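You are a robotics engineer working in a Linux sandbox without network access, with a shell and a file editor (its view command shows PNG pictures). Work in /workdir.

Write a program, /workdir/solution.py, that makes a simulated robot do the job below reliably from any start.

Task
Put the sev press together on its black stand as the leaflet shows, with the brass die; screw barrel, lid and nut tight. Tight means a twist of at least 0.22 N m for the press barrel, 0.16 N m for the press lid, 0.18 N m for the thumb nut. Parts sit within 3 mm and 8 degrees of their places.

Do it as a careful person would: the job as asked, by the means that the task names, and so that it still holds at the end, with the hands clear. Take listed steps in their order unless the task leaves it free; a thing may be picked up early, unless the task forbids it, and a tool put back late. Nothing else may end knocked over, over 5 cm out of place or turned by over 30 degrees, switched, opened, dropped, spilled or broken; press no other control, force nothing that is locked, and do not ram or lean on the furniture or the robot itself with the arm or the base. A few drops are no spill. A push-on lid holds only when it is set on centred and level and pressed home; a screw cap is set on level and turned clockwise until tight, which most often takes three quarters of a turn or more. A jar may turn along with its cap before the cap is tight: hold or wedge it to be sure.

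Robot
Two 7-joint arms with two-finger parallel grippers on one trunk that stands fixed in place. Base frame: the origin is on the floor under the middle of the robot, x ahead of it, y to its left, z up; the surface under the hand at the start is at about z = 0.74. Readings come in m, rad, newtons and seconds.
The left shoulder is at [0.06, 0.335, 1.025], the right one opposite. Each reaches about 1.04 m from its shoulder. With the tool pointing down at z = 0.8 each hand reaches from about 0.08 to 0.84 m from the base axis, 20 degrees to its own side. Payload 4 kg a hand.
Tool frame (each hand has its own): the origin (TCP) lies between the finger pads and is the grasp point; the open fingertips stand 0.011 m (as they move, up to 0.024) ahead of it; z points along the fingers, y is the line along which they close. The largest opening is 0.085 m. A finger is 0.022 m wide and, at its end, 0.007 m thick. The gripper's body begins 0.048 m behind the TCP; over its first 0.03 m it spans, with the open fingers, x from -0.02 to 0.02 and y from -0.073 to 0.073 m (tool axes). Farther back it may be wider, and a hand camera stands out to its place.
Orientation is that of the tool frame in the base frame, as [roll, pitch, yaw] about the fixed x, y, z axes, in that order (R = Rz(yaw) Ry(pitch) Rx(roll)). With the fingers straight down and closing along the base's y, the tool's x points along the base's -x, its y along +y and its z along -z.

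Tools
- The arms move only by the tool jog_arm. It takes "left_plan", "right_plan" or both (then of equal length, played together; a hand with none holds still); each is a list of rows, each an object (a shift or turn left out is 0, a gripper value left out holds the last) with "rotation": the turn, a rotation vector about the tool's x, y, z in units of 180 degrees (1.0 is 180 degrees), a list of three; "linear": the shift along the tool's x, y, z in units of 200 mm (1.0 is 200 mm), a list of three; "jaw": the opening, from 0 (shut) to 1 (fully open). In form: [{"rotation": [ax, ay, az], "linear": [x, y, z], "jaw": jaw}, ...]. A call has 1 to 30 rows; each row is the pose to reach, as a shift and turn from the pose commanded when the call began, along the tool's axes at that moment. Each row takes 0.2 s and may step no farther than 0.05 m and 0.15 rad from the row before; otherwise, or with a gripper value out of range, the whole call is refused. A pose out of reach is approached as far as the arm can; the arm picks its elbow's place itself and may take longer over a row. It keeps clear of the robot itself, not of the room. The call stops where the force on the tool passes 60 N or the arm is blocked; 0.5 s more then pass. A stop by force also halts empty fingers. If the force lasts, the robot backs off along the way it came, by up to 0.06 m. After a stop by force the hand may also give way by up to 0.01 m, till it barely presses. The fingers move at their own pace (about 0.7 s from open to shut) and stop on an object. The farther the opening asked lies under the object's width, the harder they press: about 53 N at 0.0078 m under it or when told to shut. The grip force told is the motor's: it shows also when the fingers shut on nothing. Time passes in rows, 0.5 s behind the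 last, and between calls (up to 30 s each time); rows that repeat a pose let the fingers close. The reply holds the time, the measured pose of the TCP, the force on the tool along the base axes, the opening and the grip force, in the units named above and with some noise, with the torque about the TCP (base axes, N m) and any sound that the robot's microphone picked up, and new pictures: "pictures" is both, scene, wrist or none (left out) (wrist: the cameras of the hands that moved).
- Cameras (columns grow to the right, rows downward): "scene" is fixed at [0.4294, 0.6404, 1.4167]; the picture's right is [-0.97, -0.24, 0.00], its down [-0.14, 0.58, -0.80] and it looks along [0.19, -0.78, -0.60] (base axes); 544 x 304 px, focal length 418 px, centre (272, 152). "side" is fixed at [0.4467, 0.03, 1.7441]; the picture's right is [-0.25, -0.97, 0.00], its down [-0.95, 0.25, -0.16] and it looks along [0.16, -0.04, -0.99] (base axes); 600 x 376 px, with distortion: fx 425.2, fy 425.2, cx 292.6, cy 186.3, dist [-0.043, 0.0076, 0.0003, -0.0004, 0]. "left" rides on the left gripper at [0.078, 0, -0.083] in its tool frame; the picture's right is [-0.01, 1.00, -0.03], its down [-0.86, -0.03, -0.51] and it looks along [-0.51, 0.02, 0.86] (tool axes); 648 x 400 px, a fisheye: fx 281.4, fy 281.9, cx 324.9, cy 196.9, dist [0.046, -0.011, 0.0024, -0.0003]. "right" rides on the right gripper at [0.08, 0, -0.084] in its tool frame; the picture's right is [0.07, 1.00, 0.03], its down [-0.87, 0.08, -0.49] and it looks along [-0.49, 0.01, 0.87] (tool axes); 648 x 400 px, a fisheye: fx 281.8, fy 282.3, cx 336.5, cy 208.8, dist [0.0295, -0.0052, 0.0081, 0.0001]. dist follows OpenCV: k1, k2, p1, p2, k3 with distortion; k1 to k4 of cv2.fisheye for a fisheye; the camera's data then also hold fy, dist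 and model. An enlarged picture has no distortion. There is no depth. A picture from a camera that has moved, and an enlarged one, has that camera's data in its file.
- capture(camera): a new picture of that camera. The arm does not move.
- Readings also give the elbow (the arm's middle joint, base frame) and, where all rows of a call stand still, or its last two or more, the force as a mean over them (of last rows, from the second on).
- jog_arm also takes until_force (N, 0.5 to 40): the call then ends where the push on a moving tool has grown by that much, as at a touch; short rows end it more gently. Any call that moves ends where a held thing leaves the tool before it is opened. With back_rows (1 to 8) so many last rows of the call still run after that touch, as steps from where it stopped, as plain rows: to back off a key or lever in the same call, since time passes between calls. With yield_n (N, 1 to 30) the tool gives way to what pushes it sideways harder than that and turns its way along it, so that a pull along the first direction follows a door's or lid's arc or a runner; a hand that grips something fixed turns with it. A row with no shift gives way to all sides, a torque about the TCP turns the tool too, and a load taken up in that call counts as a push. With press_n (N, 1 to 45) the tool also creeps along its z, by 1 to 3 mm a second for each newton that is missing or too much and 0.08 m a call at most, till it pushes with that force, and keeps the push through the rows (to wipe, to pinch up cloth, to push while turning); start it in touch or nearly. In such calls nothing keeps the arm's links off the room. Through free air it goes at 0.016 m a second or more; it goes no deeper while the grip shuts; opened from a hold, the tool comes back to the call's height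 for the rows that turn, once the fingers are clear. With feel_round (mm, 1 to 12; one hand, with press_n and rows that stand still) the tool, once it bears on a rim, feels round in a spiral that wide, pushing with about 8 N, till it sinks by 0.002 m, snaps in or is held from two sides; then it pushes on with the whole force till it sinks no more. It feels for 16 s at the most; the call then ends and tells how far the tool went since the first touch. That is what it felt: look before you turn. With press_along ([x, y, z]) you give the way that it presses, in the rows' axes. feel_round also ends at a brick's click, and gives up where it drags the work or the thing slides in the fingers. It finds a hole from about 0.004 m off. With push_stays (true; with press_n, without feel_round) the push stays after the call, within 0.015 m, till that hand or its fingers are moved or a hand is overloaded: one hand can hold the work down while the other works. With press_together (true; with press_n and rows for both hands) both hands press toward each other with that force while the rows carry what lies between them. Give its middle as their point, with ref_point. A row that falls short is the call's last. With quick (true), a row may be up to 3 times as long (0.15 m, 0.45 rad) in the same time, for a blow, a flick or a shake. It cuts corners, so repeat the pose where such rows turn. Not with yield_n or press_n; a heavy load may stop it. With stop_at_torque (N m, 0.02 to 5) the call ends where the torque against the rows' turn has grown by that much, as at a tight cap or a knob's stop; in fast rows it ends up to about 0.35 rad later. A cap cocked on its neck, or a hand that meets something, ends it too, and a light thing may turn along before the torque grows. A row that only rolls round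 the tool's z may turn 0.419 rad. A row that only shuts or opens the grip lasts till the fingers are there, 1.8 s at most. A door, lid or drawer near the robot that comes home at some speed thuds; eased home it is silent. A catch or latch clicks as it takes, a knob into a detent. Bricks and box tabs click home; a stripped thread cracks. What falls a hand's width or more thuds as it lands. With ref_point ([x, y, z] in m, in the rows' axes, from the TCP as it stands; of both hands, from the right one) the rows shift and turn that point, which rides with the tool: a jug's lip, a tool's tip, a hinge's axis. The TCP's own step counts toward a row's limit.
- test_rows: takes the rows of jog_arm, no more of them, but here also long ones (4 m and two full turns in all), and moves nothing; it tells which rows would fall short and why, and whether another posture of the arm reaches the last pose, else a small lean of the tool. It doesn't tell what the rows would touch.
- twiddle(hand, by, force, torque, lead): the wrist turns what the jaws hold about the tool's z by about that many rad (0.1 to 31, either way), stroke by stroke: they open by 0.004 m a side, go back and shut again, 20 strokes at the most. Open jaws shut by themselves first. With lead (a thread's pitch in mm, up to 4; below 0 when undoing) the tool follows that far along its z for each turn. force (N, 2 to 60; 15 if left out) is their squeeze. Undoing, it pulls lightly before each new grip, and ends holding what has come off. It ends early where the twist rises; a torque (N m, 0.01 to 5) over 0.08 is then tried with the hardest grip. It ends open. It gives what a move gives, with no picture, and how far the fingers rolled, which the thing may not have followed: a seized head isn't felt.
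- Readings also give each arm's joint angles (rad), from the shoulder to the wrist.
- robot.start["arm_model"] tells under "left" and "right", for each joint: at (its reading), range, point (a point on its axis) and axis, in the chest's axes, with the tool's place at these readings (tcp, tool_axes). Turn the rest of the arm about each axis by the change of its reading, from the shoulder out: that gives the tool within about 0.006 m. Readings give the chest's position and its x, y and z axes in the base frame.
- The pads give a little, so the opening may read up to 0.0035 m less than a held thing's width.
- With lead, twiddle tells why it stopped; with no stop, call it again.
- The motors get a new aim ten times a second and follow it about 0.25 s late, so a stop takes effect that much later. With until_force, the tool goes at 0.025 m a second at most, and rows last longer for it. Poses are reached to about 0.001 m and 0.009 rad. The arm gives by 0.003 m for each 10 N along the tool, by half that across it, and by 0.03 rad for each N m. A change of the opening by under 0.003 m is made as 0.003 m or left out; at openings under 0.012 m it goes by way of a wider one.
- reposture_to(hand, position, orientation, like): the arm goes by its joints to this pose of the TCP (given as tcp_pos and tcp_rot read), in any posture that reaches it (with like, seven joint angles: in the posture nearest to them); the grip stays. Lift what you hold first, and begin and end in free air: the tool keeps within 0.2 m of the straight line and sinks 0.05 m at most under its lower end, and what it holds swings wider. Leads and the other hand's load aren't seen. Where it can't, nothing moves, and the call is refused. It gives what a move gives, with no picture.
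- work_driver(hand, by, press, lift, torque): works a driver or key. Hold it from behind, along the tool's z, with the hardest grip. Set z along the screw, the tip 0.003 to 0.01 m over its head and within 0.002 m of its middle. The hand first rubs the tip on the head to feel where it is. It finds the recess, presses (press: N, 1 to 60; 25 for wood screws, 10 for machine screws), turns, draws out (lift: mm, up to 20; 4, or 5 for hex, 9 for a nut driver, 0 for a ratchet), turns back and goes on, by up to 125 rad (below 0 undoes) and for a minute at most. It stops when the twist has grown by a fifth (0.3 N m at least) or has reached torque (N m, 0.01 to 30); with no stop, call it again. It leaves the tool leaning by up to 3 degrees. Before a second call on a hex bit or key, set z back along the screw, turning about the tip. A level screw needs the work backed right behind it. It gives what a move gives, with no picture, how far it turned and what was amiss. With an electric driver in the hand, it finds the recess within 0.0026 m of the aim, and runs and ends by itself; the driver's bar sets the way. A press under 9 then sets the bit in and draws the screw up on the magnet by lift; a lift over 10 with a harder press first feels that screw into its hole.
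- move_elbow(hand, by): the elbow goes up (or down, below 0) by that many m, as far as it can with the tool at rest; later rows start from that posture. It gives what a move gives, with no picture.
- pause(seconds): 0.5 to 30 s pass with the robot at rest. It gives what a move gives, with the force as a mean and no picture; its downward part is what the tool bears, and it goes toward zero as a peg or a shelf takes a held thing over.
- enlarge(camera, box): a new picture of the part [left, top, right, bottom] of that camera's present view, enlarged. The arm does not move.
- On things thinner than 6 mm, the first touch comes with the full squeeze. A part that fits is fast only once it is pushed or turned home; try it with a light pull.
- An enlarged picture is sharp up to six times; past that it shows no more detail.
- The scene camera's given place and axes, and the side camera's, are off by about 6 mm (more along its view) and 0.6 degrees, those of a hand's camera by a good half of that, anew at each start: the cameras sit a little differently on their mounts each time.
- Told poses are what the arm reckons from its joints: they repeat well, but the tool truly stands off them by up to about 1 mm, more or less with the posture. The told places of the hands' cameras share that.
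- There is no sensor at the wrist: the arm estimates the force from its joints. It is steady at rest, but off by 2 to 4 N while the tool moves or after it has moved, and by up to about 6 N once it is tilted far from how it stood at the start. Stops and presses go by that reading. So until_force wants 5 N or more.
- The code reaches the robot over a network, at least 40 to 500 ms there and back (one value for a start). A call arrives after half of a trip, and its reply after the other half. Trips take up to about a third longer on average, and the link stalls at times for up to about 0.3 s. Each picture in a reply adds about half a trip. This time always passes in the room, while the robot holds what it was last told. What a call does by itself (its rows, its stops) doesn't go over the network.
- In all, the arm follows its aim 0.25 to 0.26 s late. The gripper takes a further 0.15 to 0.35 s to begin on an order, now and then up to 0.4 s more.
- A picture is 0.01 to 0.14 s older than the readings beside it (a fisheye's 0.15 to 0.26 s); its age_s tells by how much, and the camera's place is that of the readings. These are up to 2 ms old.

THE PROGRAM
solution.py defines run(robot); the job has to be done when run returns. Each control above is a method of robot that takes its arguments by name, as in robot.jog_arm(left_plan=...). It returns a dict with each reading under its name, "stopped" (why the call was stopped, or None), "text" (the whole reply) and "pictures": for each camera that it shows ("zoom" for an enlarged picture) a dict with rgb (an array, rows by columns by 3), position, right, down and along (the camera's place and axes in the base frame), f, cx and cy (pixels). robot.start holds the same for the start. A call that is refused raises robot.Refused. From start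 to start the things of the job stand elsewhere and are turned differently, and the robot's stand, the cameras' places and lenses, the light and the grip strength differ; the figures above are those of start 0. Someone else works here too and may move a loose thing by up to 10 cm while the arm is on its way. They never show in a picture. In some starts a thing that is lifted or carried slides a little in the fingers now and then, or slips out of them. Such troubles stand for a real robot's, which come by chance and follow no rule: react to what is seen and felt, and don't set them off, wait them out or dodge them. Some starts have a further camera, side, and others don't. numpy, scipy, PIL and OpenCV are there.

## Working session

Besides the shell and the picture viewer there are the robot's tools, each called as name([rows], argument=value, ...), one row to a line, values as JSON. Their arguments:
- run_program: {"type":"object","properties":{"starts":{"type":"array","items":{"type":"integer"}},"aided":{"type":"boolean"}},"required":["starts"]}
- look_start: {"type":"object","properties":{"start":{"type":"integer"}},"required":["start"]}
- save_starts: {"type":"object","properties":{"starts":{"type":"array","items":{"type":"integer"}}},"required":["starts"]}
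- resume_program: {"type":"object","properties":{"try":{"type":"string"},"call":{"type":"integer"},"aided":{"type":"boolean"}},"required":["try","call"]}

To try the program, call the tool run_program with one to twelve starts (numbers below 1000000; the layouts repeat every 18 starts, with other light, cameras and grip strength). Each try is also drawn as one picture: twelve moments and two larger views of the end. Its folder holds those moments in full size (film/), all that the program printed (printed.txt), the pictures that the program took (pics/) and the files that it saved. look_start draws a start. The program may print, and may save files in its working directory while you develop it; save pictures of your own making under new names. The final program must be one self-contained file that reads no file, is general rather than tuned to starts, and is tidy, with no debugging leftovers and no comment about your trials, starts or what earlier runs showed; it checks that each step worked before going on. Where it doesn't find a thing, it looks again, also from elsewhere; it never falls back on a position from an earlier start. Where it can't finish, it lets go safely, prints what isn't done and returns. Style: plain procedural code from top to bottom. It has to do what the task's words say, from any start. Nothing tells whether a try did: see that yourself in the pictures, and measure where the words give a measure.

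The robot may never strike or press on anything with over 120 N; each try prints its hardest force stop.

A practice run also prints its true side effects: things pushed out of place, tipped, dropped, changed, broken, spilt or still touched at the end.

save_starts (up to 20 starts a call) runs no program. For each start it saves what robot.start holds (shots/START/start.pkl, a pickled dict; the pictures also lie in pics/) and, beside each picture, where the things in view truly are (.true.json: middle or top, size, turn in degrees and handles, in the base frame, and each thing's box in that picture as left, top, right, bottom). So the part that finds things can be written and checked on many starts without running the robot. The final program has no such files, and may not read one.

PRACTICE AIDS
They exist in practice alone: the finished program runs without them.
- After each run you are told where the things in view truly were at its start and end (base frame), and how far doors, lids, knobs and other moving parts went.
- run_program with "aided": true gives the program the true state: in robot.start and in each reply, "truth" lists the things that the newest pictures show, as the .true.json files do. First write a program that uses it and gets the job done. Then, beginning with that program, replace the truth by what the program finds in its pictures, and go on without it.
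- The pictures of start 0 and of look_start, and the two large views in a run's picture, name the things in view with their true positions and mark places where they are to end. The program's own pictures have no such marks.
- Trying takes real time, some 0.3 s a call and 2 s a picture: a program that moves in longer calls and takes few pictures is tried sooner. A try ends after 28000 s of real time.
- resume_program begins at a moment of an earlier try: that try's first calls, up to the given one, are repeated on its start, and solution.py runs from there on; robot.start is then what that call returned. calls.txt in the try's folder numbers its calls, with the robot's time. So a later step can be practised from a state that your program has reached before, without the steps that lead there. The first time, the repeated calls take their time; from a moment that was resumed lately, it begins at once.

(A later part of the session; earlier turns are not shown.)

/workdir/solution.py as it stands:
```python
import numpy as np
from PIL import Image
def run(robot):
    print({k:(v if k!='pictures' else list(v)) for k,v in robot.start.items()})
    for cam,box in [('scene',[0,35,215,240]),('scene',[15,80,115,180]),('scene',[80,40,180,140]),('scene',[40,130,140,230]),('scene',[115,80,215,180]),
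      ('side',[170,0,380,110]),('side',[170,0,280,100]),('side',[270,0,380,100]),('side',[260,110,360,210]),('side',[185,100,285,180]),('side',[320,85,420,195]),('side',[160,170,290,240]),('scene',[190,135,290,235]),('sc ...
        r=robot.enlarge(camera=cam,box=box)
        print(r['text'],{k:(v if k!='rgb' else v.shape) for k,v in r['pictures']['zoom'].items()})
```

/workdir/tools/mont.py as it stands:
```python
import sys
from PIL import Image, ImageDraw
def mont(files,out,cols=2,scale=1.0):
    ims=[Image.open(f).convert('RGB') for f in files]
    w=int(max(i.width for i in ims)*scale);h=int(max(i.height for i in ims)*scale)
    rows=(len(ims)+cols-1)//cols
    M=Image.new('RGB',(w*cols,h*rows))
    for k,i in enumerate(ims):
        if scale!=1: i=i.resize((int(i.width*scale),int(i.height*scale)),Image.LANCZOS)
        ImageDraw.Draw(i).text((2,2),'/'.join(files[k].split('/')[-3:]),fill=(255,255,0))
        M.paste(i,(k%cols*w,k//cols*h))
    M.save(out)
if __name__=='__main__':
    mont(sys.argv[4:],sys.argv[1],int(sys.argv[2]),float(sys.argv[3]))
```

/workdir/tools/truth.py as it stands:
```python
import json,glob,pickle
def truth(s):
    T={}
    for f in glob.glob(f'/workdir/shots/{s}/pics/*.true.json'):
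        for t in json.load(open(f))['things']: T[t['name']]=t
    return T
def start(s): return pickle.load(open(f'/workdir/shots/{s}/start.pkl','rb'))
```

View /tmp/a.png

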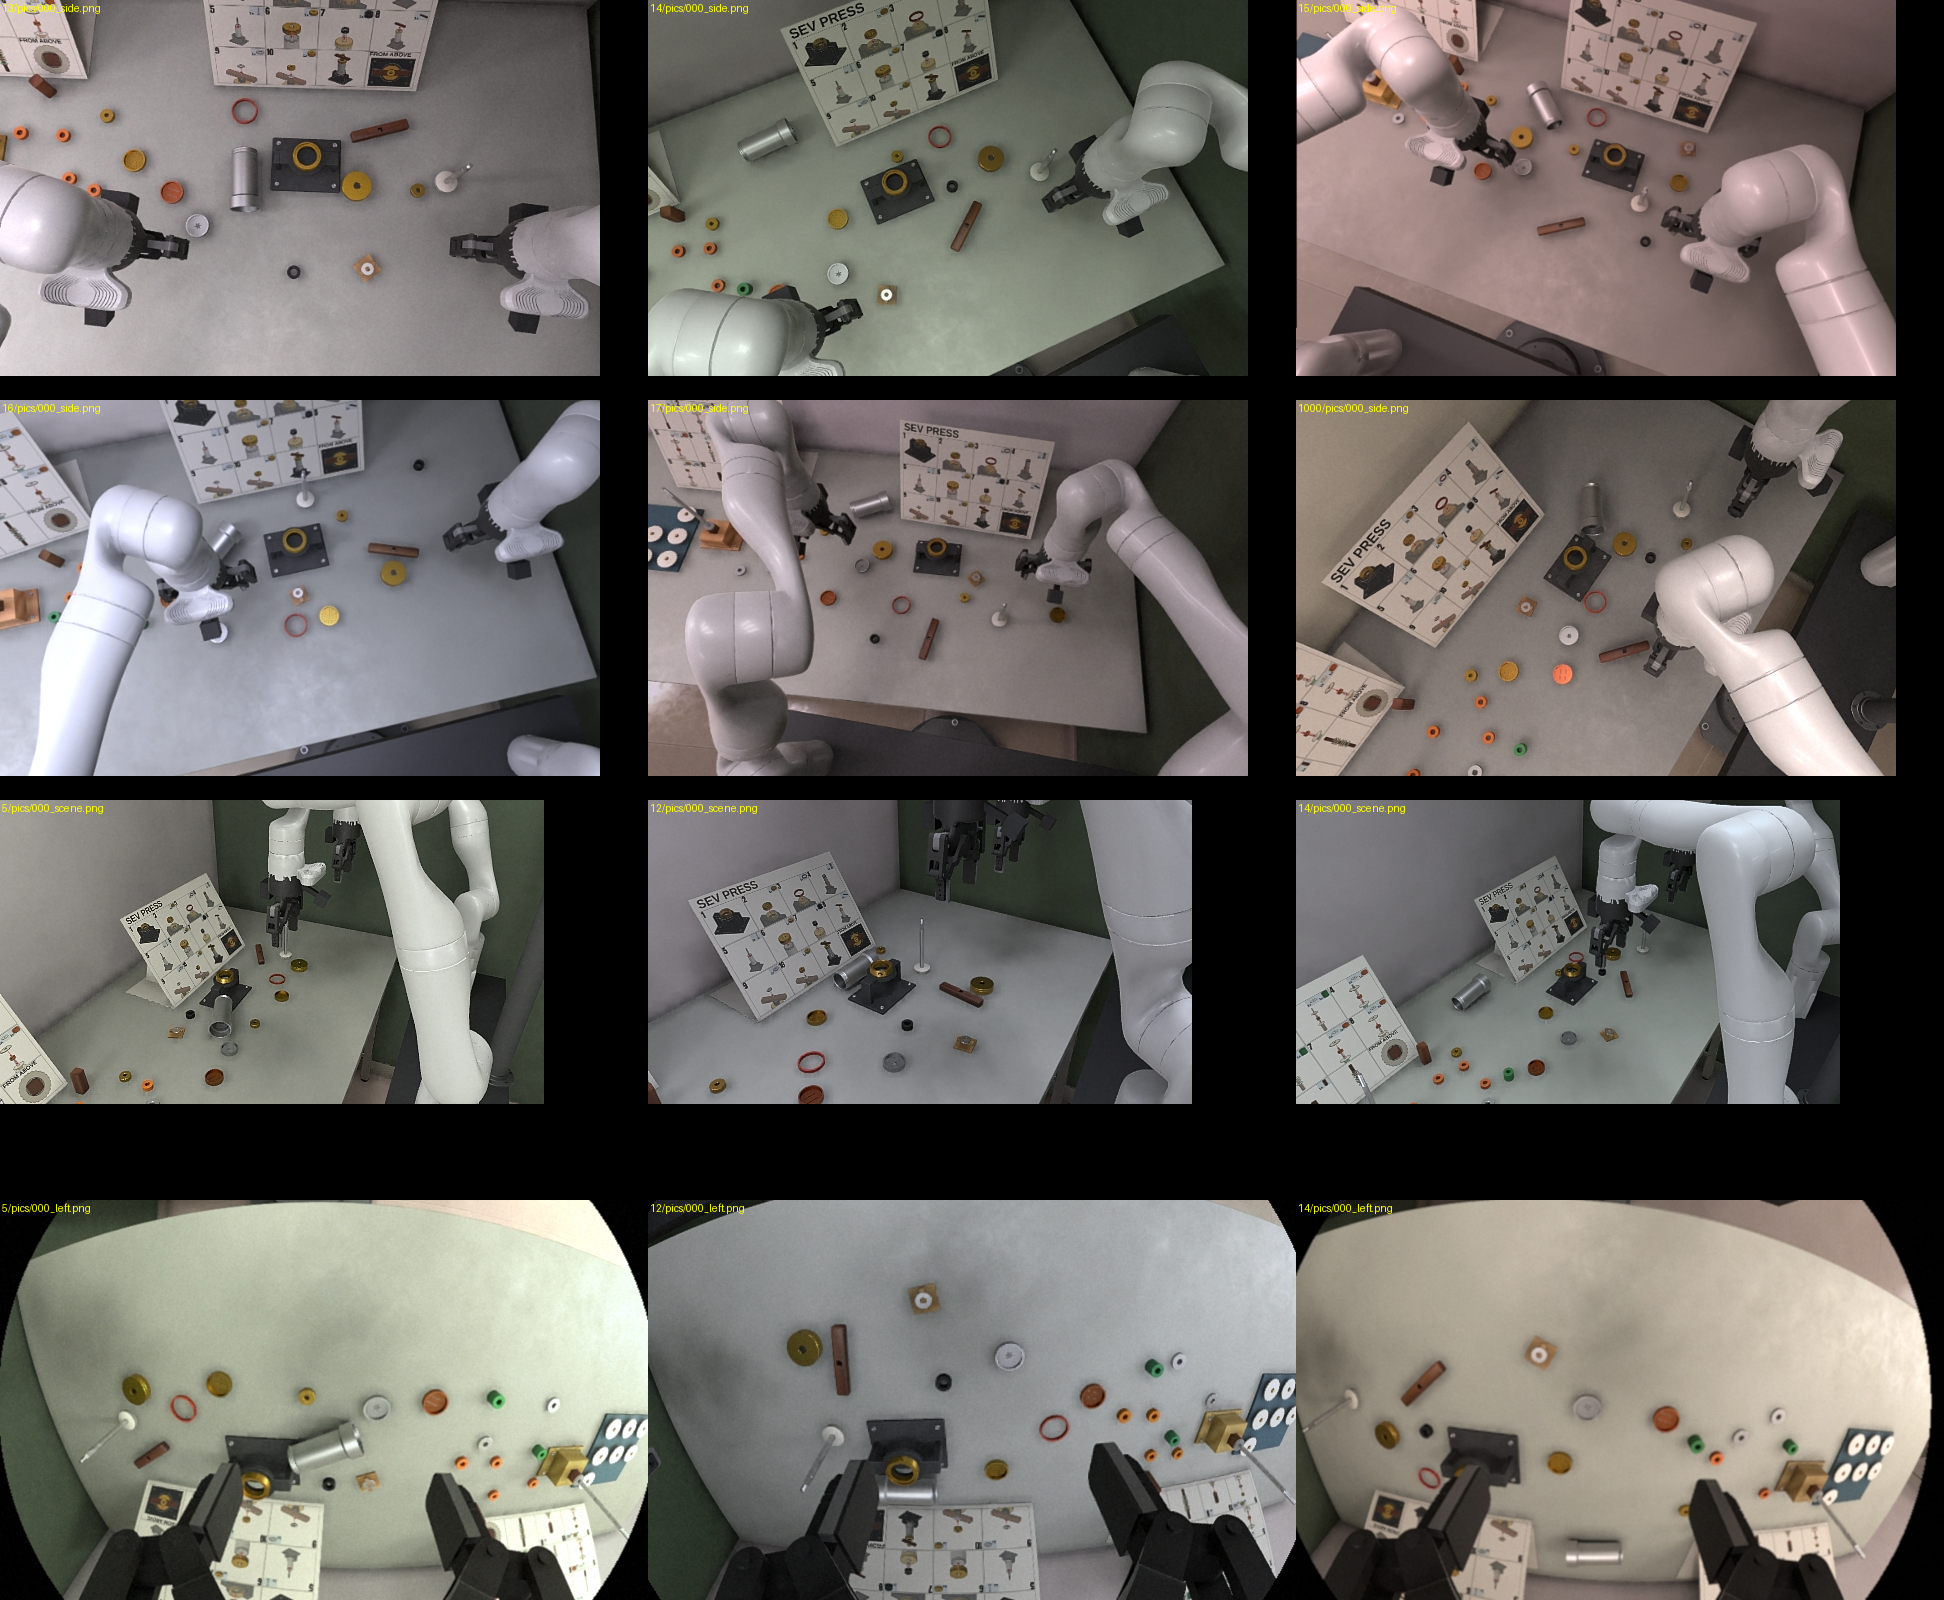

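```bash
cd /workdir; mkdir -p exp; cat > exp/base.py <<'E'
import time, pickle
import cv2
import numpy as np
from scipy.spatial.transform import Rotation as Rot
UP=np.array([0,0,1.])
class S: pass
def begin(robot):
    S.robot=robot; S.r=robot.start; S.log=[]; S.truth={}; note(robot.start)
def note(r):
    if 'left_tcp_pos' in r: S.r=r
    for t in r.get('truth',[]) or []: S.truth[t['name']]=t
    return r
def pose(h):
    return np.array(S.r[h+'_tcp_pos']),Rot.from_euler('xyz',S.r[h+'_tcp_rot']).as_matrix()
def down(psi=0.,tilt=0.):
    "psi: heading the camera looks toward; tilt>0 swings the fingers toward that heading"
    return Rot.from_euler('z',psi).as_matrix()@Rot.from_euler('y',-tilt).as_matrix()@np.diag([-1.,1,-1])
def rows_to(h,way,step=0.045,turn=0.14,jaw=None):
    p0,R0=pose(h); p,R=p0,R0; out=[]
    for q,Q in way:
        q=np.array(q,float); w=Rot.from_matrix(Q@R.T).as_rotvec()
        n=max(1,int(np.ceil(max(np.linalg.norm(q-p)/step,np.linalg.norm(w)/turn))))
        out+=[(p+(q-p)*k/n,Rot.from_rotvec(w*k/n).as_matrix()@R) for k in range(1,n+1)]
        p,R=q,Q
    return out
def plan(h,ps,jaw=None):
    p0,R0=pose(h)
    rows=[{'linear':(R0.T@(p-p0)/0.2).tolist(),'rotation':(Rot.from_matrix(R0.T@R).as_rotvec()/np.pi).tolist()} for p,R in ps]
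    if jaw is not None:
        for r in rows: r['jaw']=float(np.clip(jaw/0.085,0,1))
    return rows
def move(h,*way,jaw=None,step=0.045,turn=0.14,**kw):
    ps=rows_to(h,way,step,turn)
    while ps:
        r=note(S.robot.jog_arm(**{h+'_plan':plan(h,ps[:20],jaw)},**kw)); ps=ps[20:]
        if r['stopped']: print('STOP',r['stopped']); break
    return r
def jog(h,rows,**kw): return note(S.robot.jog_arm(**{h+'_plan':rows},**kw))
def grip(h,w,n=1): return jog(h,[{'jaw':float(np.clip(w/0.085,0,1))}]*n)
def show(h,tag=''):
    r=S.r; extra=[l for l in r['text'].split('\n') if not l.startswith(('left_','right_','chest','t:'))]
    print(tag,'t',r['t'],r[h+'_tcp_pos'],r[h+'_tcp_rot'],'F',r[h+'_ft_force'],'T',r[h+'_torque'],'gap',r[h+'_finger_gap'],r[h+'_grip_force'],'q',r[h+'_joint angles'],r['stopped'],extra)
def project(c,P):
    X=(np.asarray(P,float)-c['position'])@np.array([c['right'],c['down'],c['along']]).T
    if c.get('model')=='fisheye':
        r=np.hypot(X[...,0],X[...,1])+1e-12; t=np.arctan2(r,X[...,2]); k=c['dist']
        s=t*(1+k[0]*t**2+k[1]*t**4+k[2]*t**6+k[3]*t**8)/r
    else:
        s=1/X[...,2]
        if 'dist' in c:
            r2=(X[...,0]**2+X[...,1]**2)*s*s; s=s*(1+c['dist'][0]*r2+c['dist'][1]*r2*r2)
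    return np.stack([c['f']*X[...,0]*s+c['cx'],c.get('fy',c['f'])*X[...,1]*s+c['cy']],-1)
def keep(tag,cam,c):
    d=dict(c); d['tag']=tag; d['cam']=cam
    if cam in('left','right'): d['tool']=pose(cam); d['gap']=S.r[cam+'_finger_gap']
    S.log.append(d); return c
def capture(cam,tag=''):
    c=note(S.robot.capture(camera=cam))['pictures'][cam]
    if not hasattr(S,'mount'): S.mount={}
    S.mount[cam]=(c,pose(cam) if cam in('left','right') else None)
    return keep(tag,cam,c)
def camnow(cam):
    if cam not in getattr(S,'mount',{}): capture(cam)
    c,t=S.mount[cam]
    if t is None: return c
    p,R=pose(cam); D=R@t[1].T; c=dict(c)
    c['position']=p+D@(c['position']-t[0])
    for k in('right','down','along'): c[k]=D@c[k]
    return c
def zoom(cam,P,rad,tag=''):
    c=camnow(cam); u=project(c,P); s=rad/np.linalg.norm(np.array(P)-c['position'])*c['f']; H,W=c['rgb'].shape[:2]
    box=[max(0,int(u[0]-s)),max(0,int(u[1]-s)),min(W,int(u[0]+s)),min(H,int(u[1]+s))]
    try: r=note(S.robot.enlarge(camera=cam,box=box))
    except S.robot.Refused as e: print('refused',e,box); return None
    return keep(tag,cam,r['pictures']['zoom'])
def dump(): pickle.dump(S.log,open('log.pkl','wb'))
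def T(n): return np.array(S.truth[n]['centre'])
E
cat > exp/e1.py <<'E'
def run(robot):
    begin(robot); t0=time.time()
    neck=np.array([0.705,-0.055,0.82])
    move('left',([0.40,0.35,1.05],down(0.5)));show('left')
    h='right'
    for psi in (0,-0.8,-1.6,-2.4,-3.1):
        move(h,(neck+[0,0,0.11],down(psi)));show(h,'a')
        move(h,(neck+[0,0,0.11],down(psi)));show(h,'b')
        capture(h,'neck'); c=zoom(h,neck,0.05,'neck'); print({k:v for k,v in c.items() if k!='rgb'},c['rgb'].shape,camnow(h)['along'],time.time()-t0)
    move(h,(neck+[0,0,0.15],down(-1.5)),(neck+[0,-0.1,0.15],down(0)))
    for n,r in (('sealing ring',.04),('press handle',.07),('press lid',.04),('rubber buffer',.03)):
        move(h,(T(n)*[1,1,0]+[0,0,0.82],down(0)));show(h,n); capture(h,n); zoom(h,T(n),r,n)
    move(h,([0.5,-0.13,0.97],down(0)))
    move(h,([0.59,-0.04,0.94],down(0)));capture(h,'pl'); zoom(h,T('press plunger')+[0,0,0.065],0.03,'tip');zoom(h,T('press plunger')+[0,0,-0.07],0.04,'disc')
    move(h,([0.5,-0.13,1.0],down(0)),([0.4,-0.35,1.05],down(-0.5)))
    h='left'
    for n,r in (('fine sev die',.035),('thumb nut',.025),('steel washer',.035),('press barrel',.08)):
        move(h,(T(n)*[1,1,0]+[0,0,0.95],down(0)));
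        move(h,(T(n)*[1,1,0]+[0,0.02,0.85],down(0)));show(h,n); capture(h,n); zoom(h,T(n),r,n)
        move(h,(T(n)*[1,1,0]+[0,0.02,0.95],down(0)));
    move(h,([0.75,0.29,0.85],down(0.5)));capture(h,'kn');zoom(h,[0.76,0.285,0.745],0.04,'kn')
    for z in (0.755,0.80,0.875): zoom('scene',[0.579,-0.04,z],0.05,'plside')
    zoom('scene',neck,0.05,'neckside')
    print(time.time()-t0); dump()
E
cat exp/base.py exp/e1.py > solution.py
```

```text
(no output)
```

run_program(starts=[0], aided=true)

```text
start 0: the program crashed; ended at 21 s after 23 calls; force stops 0; side effects: none; picture: runs/004_start0/film.png
truly, at the start (base frame, m): fine sev die middle [0.563, 0.061, 0.745], turned -4.0 degrees; sealing ring middle [0.779, -0.19, 0.744], turned 43.0 degrees; press plunger middle [0.579, -0.04, 0.818], turned 28.0 degrees; rubber buffer middle [0.504, -0.128, 0.747], turned -121.0 degrees; press handle middle [0.676, -0.208, 0.749], turned 25.0 degrees; steel washer middle [0.813, 0.058, 0.755], turned -103.0 degrees; press barrel middle [0.75, 0.161, 0.769], turned 156.0 degrees; press lid middle [0.581, -0.195, 0.749], turned -12.0 degrees; thumb nut middle [0.64, 0.054, 0.746], turned -4.0 degrees; star die middle [0.581, 0.133, 0.745], turned -91.0 degrees; ribbon die middle [0.591, 0.273, 0.745], turned -54.0 degrees; wide spacer middle [0.633, 0.376, 0.752], turned -109.0 degrees; narrow spacer middle [0.691, 0.331, 0.746], turned -97.0 degrees
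truly, at the end (base frame, m): fine sev die middle [0.563, 0.061, 0.745], turned -4.0 degrees; sealing ring middle [0.779, -0.19, 0.744], turned 43.0 degrees; press plunger middle [0.579, -0.04, 0.818], turned 28.0 degrees; rubber buffer middle [0.504, -0.128, 0.747], turned -121.0 degrees; press handle middle [0.676, -0.208, 0.749], turned 25.0 degrees; steel washer middle [0.813, 0.058, 0.755], turned -103.0 degrees; press barrel middle [0.75, 0.161, 0.769], turned 156.0 degrees; press lid middle [0.581, -0.195, 0.749], turned -12.0 degrees; thumb nut middle [0.64, 0.054, 0.746], turned -4.0 degrees; washer rest middle [0.81, 0.062, 0.747], turned -116.0 degrees; sev press leaflet middle [0.952, -0.073, 0.873], turned -97.0 degrees; star die middle [0.581, 0.133, 0.745], turned -91.0 degrees; ribbon die middle [0.591, 0.273, 0.745], turned -54.0 degrees; wide spacer middle [0.633, 0.376, 0.752], turned -109.0 degrees; end collar middle [0.609, 0.456, 0.744], turned -82.0 degrees; knurled nut middle [0.772, 0.292, 0.746], turned -68.0 degrees
38.6, 'cy': 500.9, 'age_s': 0.206} (648, 648, 3) [-0.0011 -0.4903 -0.8716] 8.245706558227539
a t 14.1 [0.7053, -0.055, 0.9309] [3.14, -0.002, 0.738] F [0.2, -0.2, 1.2] T [0.18, 0.14, 0.14] gap 0.0852 0.0 q [0.377, 1.23, -0.485, 0.131, 0.469, 1.792, 0.3] None ["right joints allow a turn about the tool's z of: [3.316, -2.793]"]
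b t 14.9 [0.7052, -0.0547, 0.9304] [3.14, 0.0, 0.742] F [0.2, 0.0, 1.3] T [0.13, 0.11, 0.13] gap 0.0852 0.1 q [0.377, 1.232, -0.485, 0.131, 0.471, 1.792, 0.304] None ["right joints allow a turn about the tool's z of: [3.316, -2.793]"]
{'position': array([ 0.7646, -0.0012,  1.0138]), 'right': array([ 0.7302, -0.6828, -0.0262]), 'down': array([-0.5849, -0.6444,  0.4925]), 'along': array([-0.3532, -0.3442, -0.8699]), 'f': 1283.5, 'cx': 336.5, 'cy': 499.6, 'age_s': 0.205} (648, 648, 3) [-0.3533 -0.3442 -0.8698] 10.88529920578003
a t 17.2 [0.7048, -0.0543, 0.9295] [3.14, 0.002, 0.047] F [0.6, -1.6, 0.6] T [0.4, 0.01, -0.01] gap 0.0852 0.0 q [0.382, 1.237, -0.445, 0.113, 0.431, 1.801, -0.384] None ["right joints allow a turn about the tool's z of: [2.618, -3.491]"]
b t 18.0 [0.7051, -0.0553, 0.9294] [3.14, 0.002, 0.04] F [0.8, -1.6, 1.0] T [0.31, 0.04, 0.03] gap 0.0852 0.1 q [0.38, 1.236, -0.445, 0.119, 0.431, 1.799, -0.391] None ["right joints allow a turn about the tool's z of: [2.618, -3.491]"]
{'position': array([ 0.7853, -0.0529,  1.0127]), 'right': array([ 0.1175, -0.9927, -0.0273]), 'down': array([-0.8622, -0.1156,  0.4932]), 'along': array([-0.4928, -0.0344, -0.8694]), 'f': 1273.4, 'cx': 338.9, 'cy': 496.2, 'age_s': 0.207} (648, 648, 3) [-0.4929 -0.0343 -0.8694] 13.649916172027588
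Traceback (most recent call last):
  File "solution.py", line 87, in run
    move(h,(neck+[0,0,0.15],down(-1.5)),(neck+[0,-0.1,0.15],down(0)))
    ~~~~^^^^^^^^^^^^^^^^^^^^^^^^^^^^^^^^^^^^^^^^^^^^^^^^^^^^^^^^^^^^^
  File "solution.py", line 35, in move
    r=note(S.robot.jog_arm(**{h+'_plan':plan(h,ps[:20],jaw)},**kw)); ps=ps[20:]
           ~~~~~~~~~~~~~~~^^^^^^^^^^^^^^^^^^^^^^^^^^^^^^^^^^^^^^^^
Refused: row 1 steps farther than a row can; nothing moved
```

```bash
cd /workdir; cat runs/004_start0/printed.txt | head -12 | cut -c1-420; cat runs/004_start0/calls.txt | cut -c1-200 | head; P=runs/004_start0/pics; ls $P | tr '\n' ' '; python3 tools/mont.py /tmp/a.png 2 1 $(ls $P/*.png | tail -n +5 | head -4)
```

```text
 t 2.4 [0.4006, 0.3494, 1.0499] [3.138, -0.002, -2.641] F [-1.1, -0.8, 0.8] T [0.17, -0.07, 0.01] gap 0.0852 0.1 q [-0.422, 0.112, -0.405, 1.738, 0.049, 1.302, 2.648] None ["left joints allow a turn about the tool's z of: [0.349, -5.76]"]
a t 4.7 [0.7049, -0.0552, 0.9299] [3.14, 0.0, -3.142] F [0.4, 0.0, 0.9] T [0.08, -0.12, -0.04] gap 0.0852 0.0 q [0.37, 1.236, -0.583, 0.136, 0.56, 1.792, 2.695] None ["right joints allow a turn about the tool's z of: [5.76, -0.349]"]
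b t 5.5 [0.705, -0.0553, 0.93] [-3.142, 0.002, -3.142] F [0.5, -0.2, 0.8] T [0.12, -0.1, -0.04] gap 0.0852 0.0 q [0.368, 1.232, -0.583, 0.141, 0.56, 1.789, 2.693] None ["right joints allow a turn about the tool's z of: [5.76, -0.349]"]
{'position': array([ 0.6248, -0.0543,  1.0134]), 'right': array([-0.0772,  0.9966, -0.0294]), 'down': array([0.865 , 0.0816, 0.4952]), 'along': array([ 0.4959,  0.0128, -0.8683]), 'f': 1273.4, 'cx': 333.8, 'cy': 501.0, 'age_s': 0.212} (648, 648, 3) [ 0.4958  0.0128 -0.8683] 3.414623975753784
a t 7.9 [0.7052, -0.0543, 0.9296] [-3.138, 0.002, 2.342] F [0.6, -0.1, 0.0] T [0.28, 0.03, 0.04] gap 0.0852 0.1 q [0.387, 1.253, -0.531, 0.08, 0.522, 1.82, 1.913] None ["right joints allow a turn about the tool's z of: [4.887, -1.047]"]
b t 8.7 [0.705, -0.056, 0.9309] [-3.14, 0.002, 2.344] F [0.9, -0.5, 0.5] T [0.26, 0.07, -0.05] gap 0.0852 0.1 q [0.375, 1.236, -0.534, 0.124, 0.518, 1.799, 1.904] None ["right joints allow a turn about the tool's z of: [4.887, -1.047]"]
{'position': array([0.6492, 0.0025, 1.0143]), 'right': array([ 0.6588,  0.7516, -0.031 ]), 'down': array([ 0.6636, -0.5613,  0.4946]), 'along': array([ 0.3544, -0.3465, -0.8686]), 'f': 1282.4, 'cx': 326.4, 'cy': 504.3, 'age_s': 0.204} (648, 648, 3) [ 0.3544 -0.3465 -0.8686] 5.695934057235718
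a t 11.0 [0.7045, -0.0534, 0.9294] [-3.14, -0.003, 1.534] F [-0.1, -0.7, 0.0] T [0.26, -0.13, 0.08] gap 0.0852 0.1 q [0.374, 1.234, -0.534, 0.133, 0.511, 1.792, 1.091] None ["right joints allow a turn about the tool's z of: [4.189, -1.92]"]
b t 11.8 [0.7055, -0.0564, 0.9295] [-3.14, -0.006, 1.545] F [0.3, -0.9, 0.7] T [0.27, -0.05, 0.06] gap 0.0852 0.1 q [0.368, 1.23, -0.536, 0.141, 0.511, 1.787, 1.101] None ["right joints allow a turn about the tool's z of: [4.189, -1.92]"]
{'position': array([0.7087, 0.0235, 1.0137]), 'right': array([ 0.9984,  0.0498, -0.0291]), 'down': array([ 0.0577, -0.8701,  0.4895]), 'along': array([-0.0009, -0.4903, -0.8715]), 'f': 1272.3, 'cx': 338.6, 'cy': 500.9, 'age_s': 0.206} (648, 648, 3) [-0.0011 -0.4903 -0.8716] 8.245706558227539
a t 14.1 [0.7053, -0.055, 0.9309] [3.14, -0.002, 0.738] F [0.2, -0.2, 1.2] T [0.18, 0.14, 0.14] gap 0.0852 0.0 q [0.377, 1.23, -0.485, 0.131, 0.469, 1.792, 0.3] None ["right joints allow a turn about the tool's z of: [3.316, -2.793]"]
b t 14.9 [0.7052, -0.0547, 0.9304] [3.14, 0.0, 0.742] F [0.2, 0.0, 1.3] T [0.13, 0.11, 0.13] gap 0.0852 0.1 q [0.377, 1.232, -0.485, 0.131, 0.471, 1.792, 0.304] None ["right joints allow a turn about the tool's z of: [3.316, -2.793]"]
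1 2.4 s jog_arm
2 4.7 s jog_arm
3 5.5 s jog_arm
4 5.7 s capture
5 5.9 s enlarge
6 7.9 s jog_arm
7 8.7 s jog_arm
8 8.8 s capture
9 9.0 s enlarge
10 11.0 s jog_arm
000_left.json 000_left.png 000_right.json 000_right.png 000_scene.json 000_scene.png 000_side.json 000_side.png 005_right.json 005_right.png 006_zoom.json 006_zoom.png 009_right.json 009_right.png 010_zoom.json 010_zoom.png 014_right.json 014_right.png 015_zoom.json 015_zoom.png 018_right.json 018_right.png 019_zoom.json 019_zoom.png 023_right.json 023_right.png 024_zoom.json 024_zoom.png 
```

View /tmp/a.png

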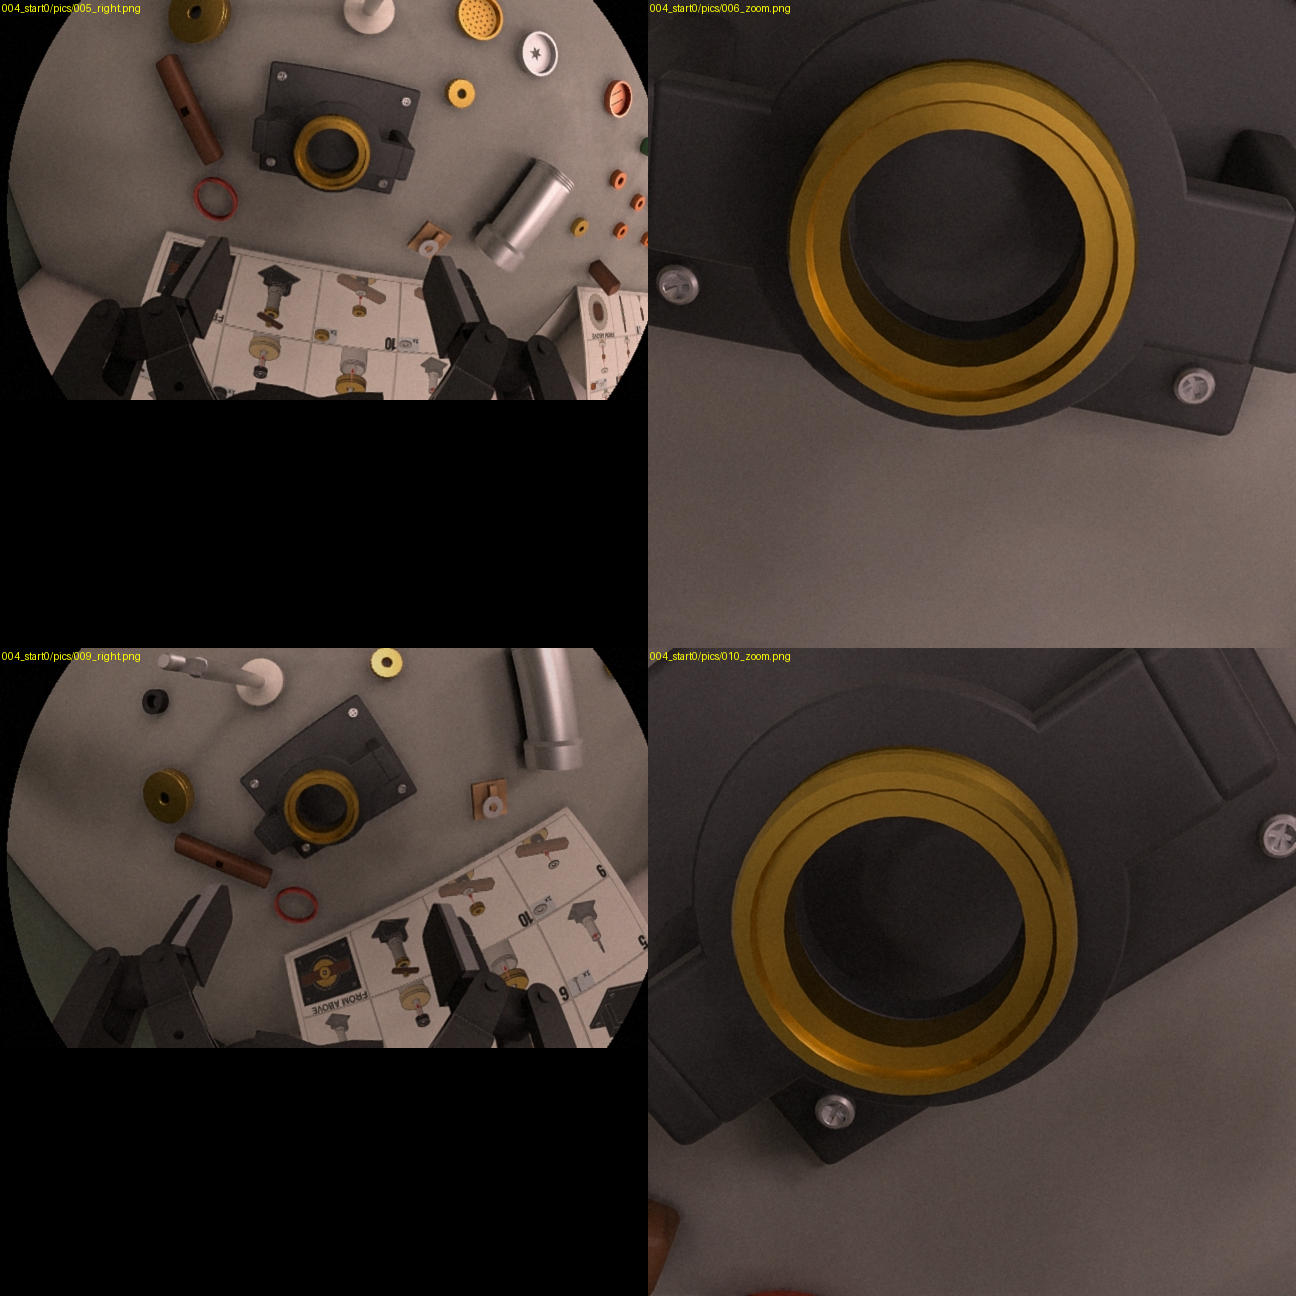

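```bash
cd /workdir; cat > /tmp/st.py <<'E'
import sys; sys.path[:0]=['tools','exp']
from truth import *; from base import *
out={}
for s in range(18):
    St=start(s); Tr=truth(s); z0=Tr['press lid']['foot_top_z'][0]
    tot=0
    X,Y=np.meshgrid(np.arange(.5,.85,.001),np.arange(-.2,.25,.001),indexing='ij')
    for cam in ('side','scene'):
        c=St['pictures'][cam]
        u=project(c,np.stack([X,Y,X*0+z0+0.078],-1)).astype('f4')
        im=cv2.remap(c['rgb'],u[...,0]-.5,u[...,1]-.5,1).astype('f4')+3
        im/=np.median(im,(0,1))
        yel=np.clip((im[...,1]-im[...,2])/im.max(2)*3,0,1); dark=(im.max(2)<.6).astype('f4')
        r=np.hypot(*np.mgrid[-40:41,-40:41])
        k=((r>20)&(r<27)).astype('f4');k2=((r>29)&(r<36)|(r<12)).astype('f4')
        tot=tot+(cv2.filter2D(yel,-1,k/k.sum())*cv2.filter2D(dark,-1,k2/k2.sum()))*(1 if cam=='side' else .3)
    i=np.unravel_index(tot.argmax(),tot.shape); p=np.array([X[i],Y[i]])
    L=Tr.get('sev press leaflet')
    out[s]=p
    print(s,p.round(3),round(float(tot.max()),2),'dL %.3f dR %.3f'%(np.hypot(*(p-[.06,.33])),np.hypot(*(p-[.06,-.33]))),[ (n,(np.array(Tr[n]['centre'][:2])-p).round(2).tolist()) for n in ('knurled nut','thumb nut') if n in Tr], 'far',max((round(min(np.hypot(t['centre'][0]-.06,t['centre'][1]-y) for y in(.33,-.33)),3),n) for n,t in Tr.items()))
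pickle.dump(out,open('tools/stands.pkl','wb'))
E
python3 /tmp/st.py
cat > exp/e1.py <<'E'
SH={'left':np.array([.06,.33,1.025]),'right':np.array([.06,-.33,1.025])}
def lean(h,P,t,d=0):
    v=np.array(P)-SH[h]; return down(np.arctan2(v[1],v[0])+d+np.pi,-t)
def run(robot):
    begin(robot); t0=time.time()
    neck=np.array([0.695,-0.055,0.82])
    move('left',([0.45,0.3,1.05],down(1.5)),([0.45,0.4,1.05],down(3.)));show('left')
    h='right'
    move(h,([0.5,-0.25,1.03],down(-1.5)),([0.55,-0.2,1.0],lean(h,neck,.3)));show(h)
    r=robot.test_rows(right_plan=plan(h,[(neck+[0,0,.1],lean(h,neck,.4)),(neck+[0,0,.25],lean(h,neck,0)),(neck+[0,0,.1],lean(h,neck,.4))])); print({k:v for k,v in r.items() if k!='truth'})
    r=robot.test_rows(right_plan=plan(h,[(neck+[0,0,.1],lean(h,neck,.4))])); print({k:v for k,v in r.items() if k!='truth'})
    for t,d,dz in ((.4,0,.13),(.2,0,.07),(.3,.9,.11),(.3,-.9,.11),(0,-1.8,.05),(0,1.8,.05),(.7,0,.14)):
        if abs(d)>1: move(h,(neck+[0,0,.08],lean(h,neck,.1,0)))
        move(h,(neck+[0,0,dz],lean(h,neck,t,d)));show(h,'a')
        note(robot.pause(seconds=.5));show(h,'b')
        note(robot.pause(seconds=1));show(h,'c')
        capture(h,'neck'); c=zoom(h,neck,0.04,'neck'); zoom(h,neck-[0,0,.07],0.1,'plate')
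    move(h,(neck+[0,-0.1,0.15],lean(h,neck,.3)))
    for n,r in (('sealing ring',.04),('press handle',.07),('press lid',.04),('rubber buffer',.03)):
        move(h,(T(n)*[1,1,0]+[0,0,0.93],lean(h,T(n),.2)),(T(n)*[1,1,0]+[0,0,0.82],lean(h,T(n),.2)));show(h,n); capture(h,n); zoom(h,T(n),r,n)
        move(h,(T(n)*[1,1,0]+[0,0,0.93],lean(h,T(n),.2)))
    move(h,([0.58,-0.04,0.93],lean(h,neck,.2)));capture(h,'pl'); zoom(h,T('press plunger')+[0,0,0.065],0.03,'tip');zoom(h,T('press plunger')+[0,0,-0.07],0.04,'disc')
    move(h,([0.5,-0.35,1.05],down(-3)))
    h='left'
    S.truth['knurled nut']={'centre':[0.772, 0.292, 0.746]}
    for n,r in (('fine sev die',.035),('thumb nut',.025),('knurled nut',.025),('steel washer',.035),('press barrel',.08)):
        move(h,(T(n)*[1,1,0]+[0,0,0.95],lean(h,T(n),.3)));
        move(h,(T(n)*[1,1,0]+[0,0.02,0.85],lean(h,T(n),.3)));show(h,n); capture(h,n); zoom(h,T(n),r,n)
        move(h,(T(n)*[1,1,0]+[0,0.02,0.95],lean(h,T(n),.3)));
    move(h,([0.45,0.4,1.05],down(3.)))
    for z in (0.755,0.875): zoom('scene',[0.579,-0.04,z],0.05,'plside')
    zoom('scene',neck,0.05,'neckside')
    print(S.truth)
    print(time.time()-t0); dump()
E
cat exp/base.py exp/e1.py > solution.py
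```

```text
0 [ 0.686 -0.057] 1.06 dL 0.736 dR 0.683 [('thumb nut', [-0.05, 0.11])] far (np.float64(0.801), 'steel washer')
1 [0.674 0.065] 1.02 dL 0.669 dR 0.730 [('thumb nut', [0.11, -0.06])] far (np.float64(0.799), 'thumb nut')
2 [0.669 0.03 ] 1.0 dL 0.679 dR 0.707 [('thumb nut', [-0.15, -0.03])] far (np.float64(0.742), 'press barrel')
3 [0.666 0.009] 1.02 dL 0.686 dR 0.694 [('knurled nut', [0.08, 0.37]), ('thumb nut', [-0.2, 0.14])] far (np.float64(0.689), 'knurled nut')
4 [0.629 0.093] 0.95 dL 0.616 dR 0.709 [('thumb nut', [0.08, 0.13])] far (np.float64(0.714), 'press handle')
5 [ 0.691 -0.007] 1.09 dL 0.715 dR 0.709 [('thumb nut', [-0.14, 0.08])] far (np.float64(0.71), 'rubber buffer')
6 [0.7   0.057] 0.97 dL 0.696 dR 0.748 [('thumb nut', [-0.02, -0.25])] far (np.float64(0.771), 'washer rest')
7 [ 0.641 -0.002] 1.08 dL 0.669 dR 0.667 [('knurled nut', [0.06, 0.37]), ('thumb nut', [0.05, -0.18])] far (np.float64(0.716), 'press barrel')
8 [0.74  0.013] 1.08 dL 0.750 dR 0.762 [('thumb nut', [-0.11, 0.09])] far (np.float64(0.714), 'press handle')
9 [0.677 0.062] 1.03 dL 0.673 dR 0.731 [('thumb nut', [-0.05, 0.12])] far (np.float64(0.752), 'press lid')
10 [0.704 0.056] 0.96 dL 0.700 dR 0.751 [('thumb nut', [-0.2, -0.19])] far (np.float64(0.729), 'press barrel')
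11 [0.681 0.098] 1.06 dL 0.663 dR 0.754 [('thumb nut', [0.11, 0.13])] far (np.float64(0.742), 'thumb nut')
12 [0.645 0.111] 0.96 dL 0.625 dR 0.733 [('thumb nut', [0.12, -0.16])] far (np.float64(0.762), 'thumb nut')
13 [0.678 0.089] 1.02 dL 0.663 dR 0.747 [('thumb nut', [-0.03, -0.24])] far (np.float64(0.751), 'press handle')
14 [ 0.664 -0.04 ] 1.1 dL 0.708 dR 0.670 [('thumb nut', [0.07, -0.04])] far (np.float64(0.849), 'press barrel')
15 [ 0.674 -0.012] 0.85 dL 0.703 dR 0.691 [('knurled nut', [0.05, 0.37]), ('thumb nut', [0.0, 0.11])] far (np.float64(0.77), 'sealing ring')
16 [0.63  0.058] 0.97 dL 0.632 dR 0.690 [('knurled nut', [0.04, 0.43]), ('thumb nut', [0.06, -0.13])] far (np.float64(0.765), 'press plunger')
17 [0.655 0.134] 0.91 dL 0.626 dR 0.755 [('knurled nut', [0.04, 0.37]), ('thumb nut', [-0.11, -0.1])] far (np.float64(0.739), 'press barrel')
```

run_program(starts=[0], aided=true)

```text
start 0: the program ran to its end; ended at 115 s after 102 calls; force stops 0; side effects: none; picture: runs/005_start0/film.png
truly, at the start (base frame, m): fine sev die middle [0.563, 0.061, 0.745], turned -4.0 degrees; sealing ring middle [0.779, -0.19, 0.744], turned 43.0 degrees; press plunger middle [0.579, -0.04, 0.818], turned 28.0 degrees; rubber buffer middle [0.504, -0.128, 0.747], turned -121.0 degrees; press handle middle [0.676, -0.208, 0.749], turned 25.0 degrees; steel washer middle [0.813, 0.058, 0.755], turned -103.0 degrees; press barrel middle [0.75, 0.161, 0.769], turned 156.0 degrees; press lid middle [0.581, -0.195, 0.749], turned -12.0 degrees; thumb nut middle [0.64, 0.054, 0.746], turned -4.0 degrees; star die middle [0.581, 0.133, 0.745], turned -91.0 degrees; ribbon die middle [0.591, 0.273, 0.745], turned -54.0 degrees; wide spacer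 middle [0.633, 0.376, 0.752], turned -109.0 degrees; narrow spacer middle [0.691, 0.331, 0.746], turned -97.0 degrees
truly, at the end (base frame, m): fine sev die middle [0.563, 0.061, 0.745], turned -4.0 degrees; sealing ring middle [0.779, -0.19, 0.744], turned 43.0 degrees; press plunger middle [0.579, -0.04, 0.818], turned 28.0 degrees; rubber buffer middle [0.504, -0.128, 0.747], turned -121.0 degrees; press handle middle [0.676, -0.208, 0.749], turned 25.0 degrees; steel washer middle [0.813, 0.058, 0.755], turned -103.0 degrees; press barrel middle [0.75, 0.161, 0.769], turned 156.0 degrees; press lid middle [0.581, -0.195, 0.749], turned -12.0 degrees; thumb nut middle [0.64, 0.054, 0.746], turned -4.0 degrees; end collar middle [0.609, 0.456, 0.744], turned -82.0 degrees; wide spacer middle [0.633, 0.376, 0.752], turned -109.0 degrees; ribbon die middle [0.591, 0.273, 0.745], turned -54.0 degrees; narrow spacer middle [0.691, 0.331, 0.746], turned -97.0 degrees; end collar middle [0.658, 0.538, 0.744], turned -120.0 degrees; wide spacer middle [0.71, 0.479, 0.752], turned -84.0 degrees; narrow spacer middle [0.718, 0.413, 0.746], turned -86.0 degrees
0.04, 0.818], 'size': [0.043, 0.043, 0.156], 'yaw': 28.0, 'tilt': 0, 'foot_top_z': [0.74, 0.896]}, 'rubber buffer': {'name': 'rubber buffer', 'centre': [0.504, -0.128, 0.747], 'size': [0.026, 0.026, 0.014], 'yaw': -121.0, 'tilt': 0, 'foot_top_z': [0.74, 0.754]}, 'press handle': {'name': 'press handle', 'centre': [0.676, -0.208, 0.749], 'size': [0.12, 0.022, 0.018], 'yaw': 25.0, 'tilt': 0, 'foot_top_z': [0.74, 0.758]}, 'steel washer': {'name': 'steel washer', 'centre': [0.813, 0.058, 0.755], 'size': [0.024, 0.024, 0.002], 'yaw': -103.0, 'tilt': 0, 'foot_top_z': [0.754, 0.756]}, 'press barrel': {'name': 'press barrel',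 'centre': [0.75, 0.161, 0.769], 'size': [0.062, 0.062, 0.119], 'yaw': 156.0, 'tilt': 93, 'foot_top_z': [0.735, 0.803]}, 'press lid': {'name': 'press lid', 'centre': [0.581, -0.195, 0.749], 'size': [0.059, 0.059, 0.018], 'yaw': -12.0, 'tilt': 0, 'foot_top_z': [0.74, 0.758]}, 'thumb nut': {'name': 'thumb nut', 'centre': [0.64, 0.054, 0.746], 'size': [0.028, 0.028, 0.012], 'yaw': -4.0, 'tilt': 0, 'foot_top_z': [0.74, 0.752]}, 'star die': {'name': 'star die', 'centre': [0.581, 0.133, 0.745], 'size': [0.045, 0.045, 0.011], 'yaw': -91.0, 'tilt': 0, 'foot_top_z': [0.74, 0.751]}, 'ribbon die': {'name': 'ribbon die', 'centre': [0.591, 0.273, 0.745], 'size': [0.045, 0.045, 0.011], 'yaw': -54.0, 'tilt': 0, 'foot_top_z': [0.74, 0.751]}, 'wide spacer': {'name': 'wide spacer', 'centre': [0.71, 0.479, 0.752], 'size': [0.026, 0.026, 0.024], 'yaw': -84.0, 'tilt': 0, 'foot_top_z': [0.74, 0.764]}, 'narrow spacer': {'name': 'narrow spacer', 'centre': [0.718, 0.413, 0.746], 'size': [0.026, 0.026, 0.012], 'yaw': -86.0, 'tilt': 0, 'foot_top_z': [0.74, 0.752]}, 'end collar': {'name': 'end collar', 'centre': [0.658, 0.538, 0.744], 'size': [0.032, 0.032, 0.008], 'yaw': -120.0, 'tilt': 0, 'foot_top_z': [0.74, 0.748]}, 'washer rest': {'name': 'washer rest', 'centre': [0.81, 0.062, 0.747], 'size': [0.04, 0.04, 0.014], 'yaw': -116.0, 'tilt': 0, 'foot_top_z': [0.74, 0.754]}, 'sev press leaflet': {'name': 'sev press leaflet', 'centre': [0.952, -0.073, 0.873], 'size': [0.42, 0.193, 0.265], 'yaw': -97.0, 'tilt': 0, 'foot_top_z': [0.74, 1.005]}, 'knurled nut': {'name': 'knurled nut', 'centre': [0.772, 0.292, 0.746], 'size': [0.028, 0.028, 0.011], 'yaw': -68.0, 'tilt': 0, 'foot_top_z': [0.74, 0.751]}, 'roller handle': {'name': 'roller handle', 'centre': [0.846, 0.392, 0.771], 'size': [0.025, 0.025, 0.062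], 'yaw': -65.0, 'tilt': 0, 'foot_top_z': [0.74, 0.802]}}
75.37016677856445
```

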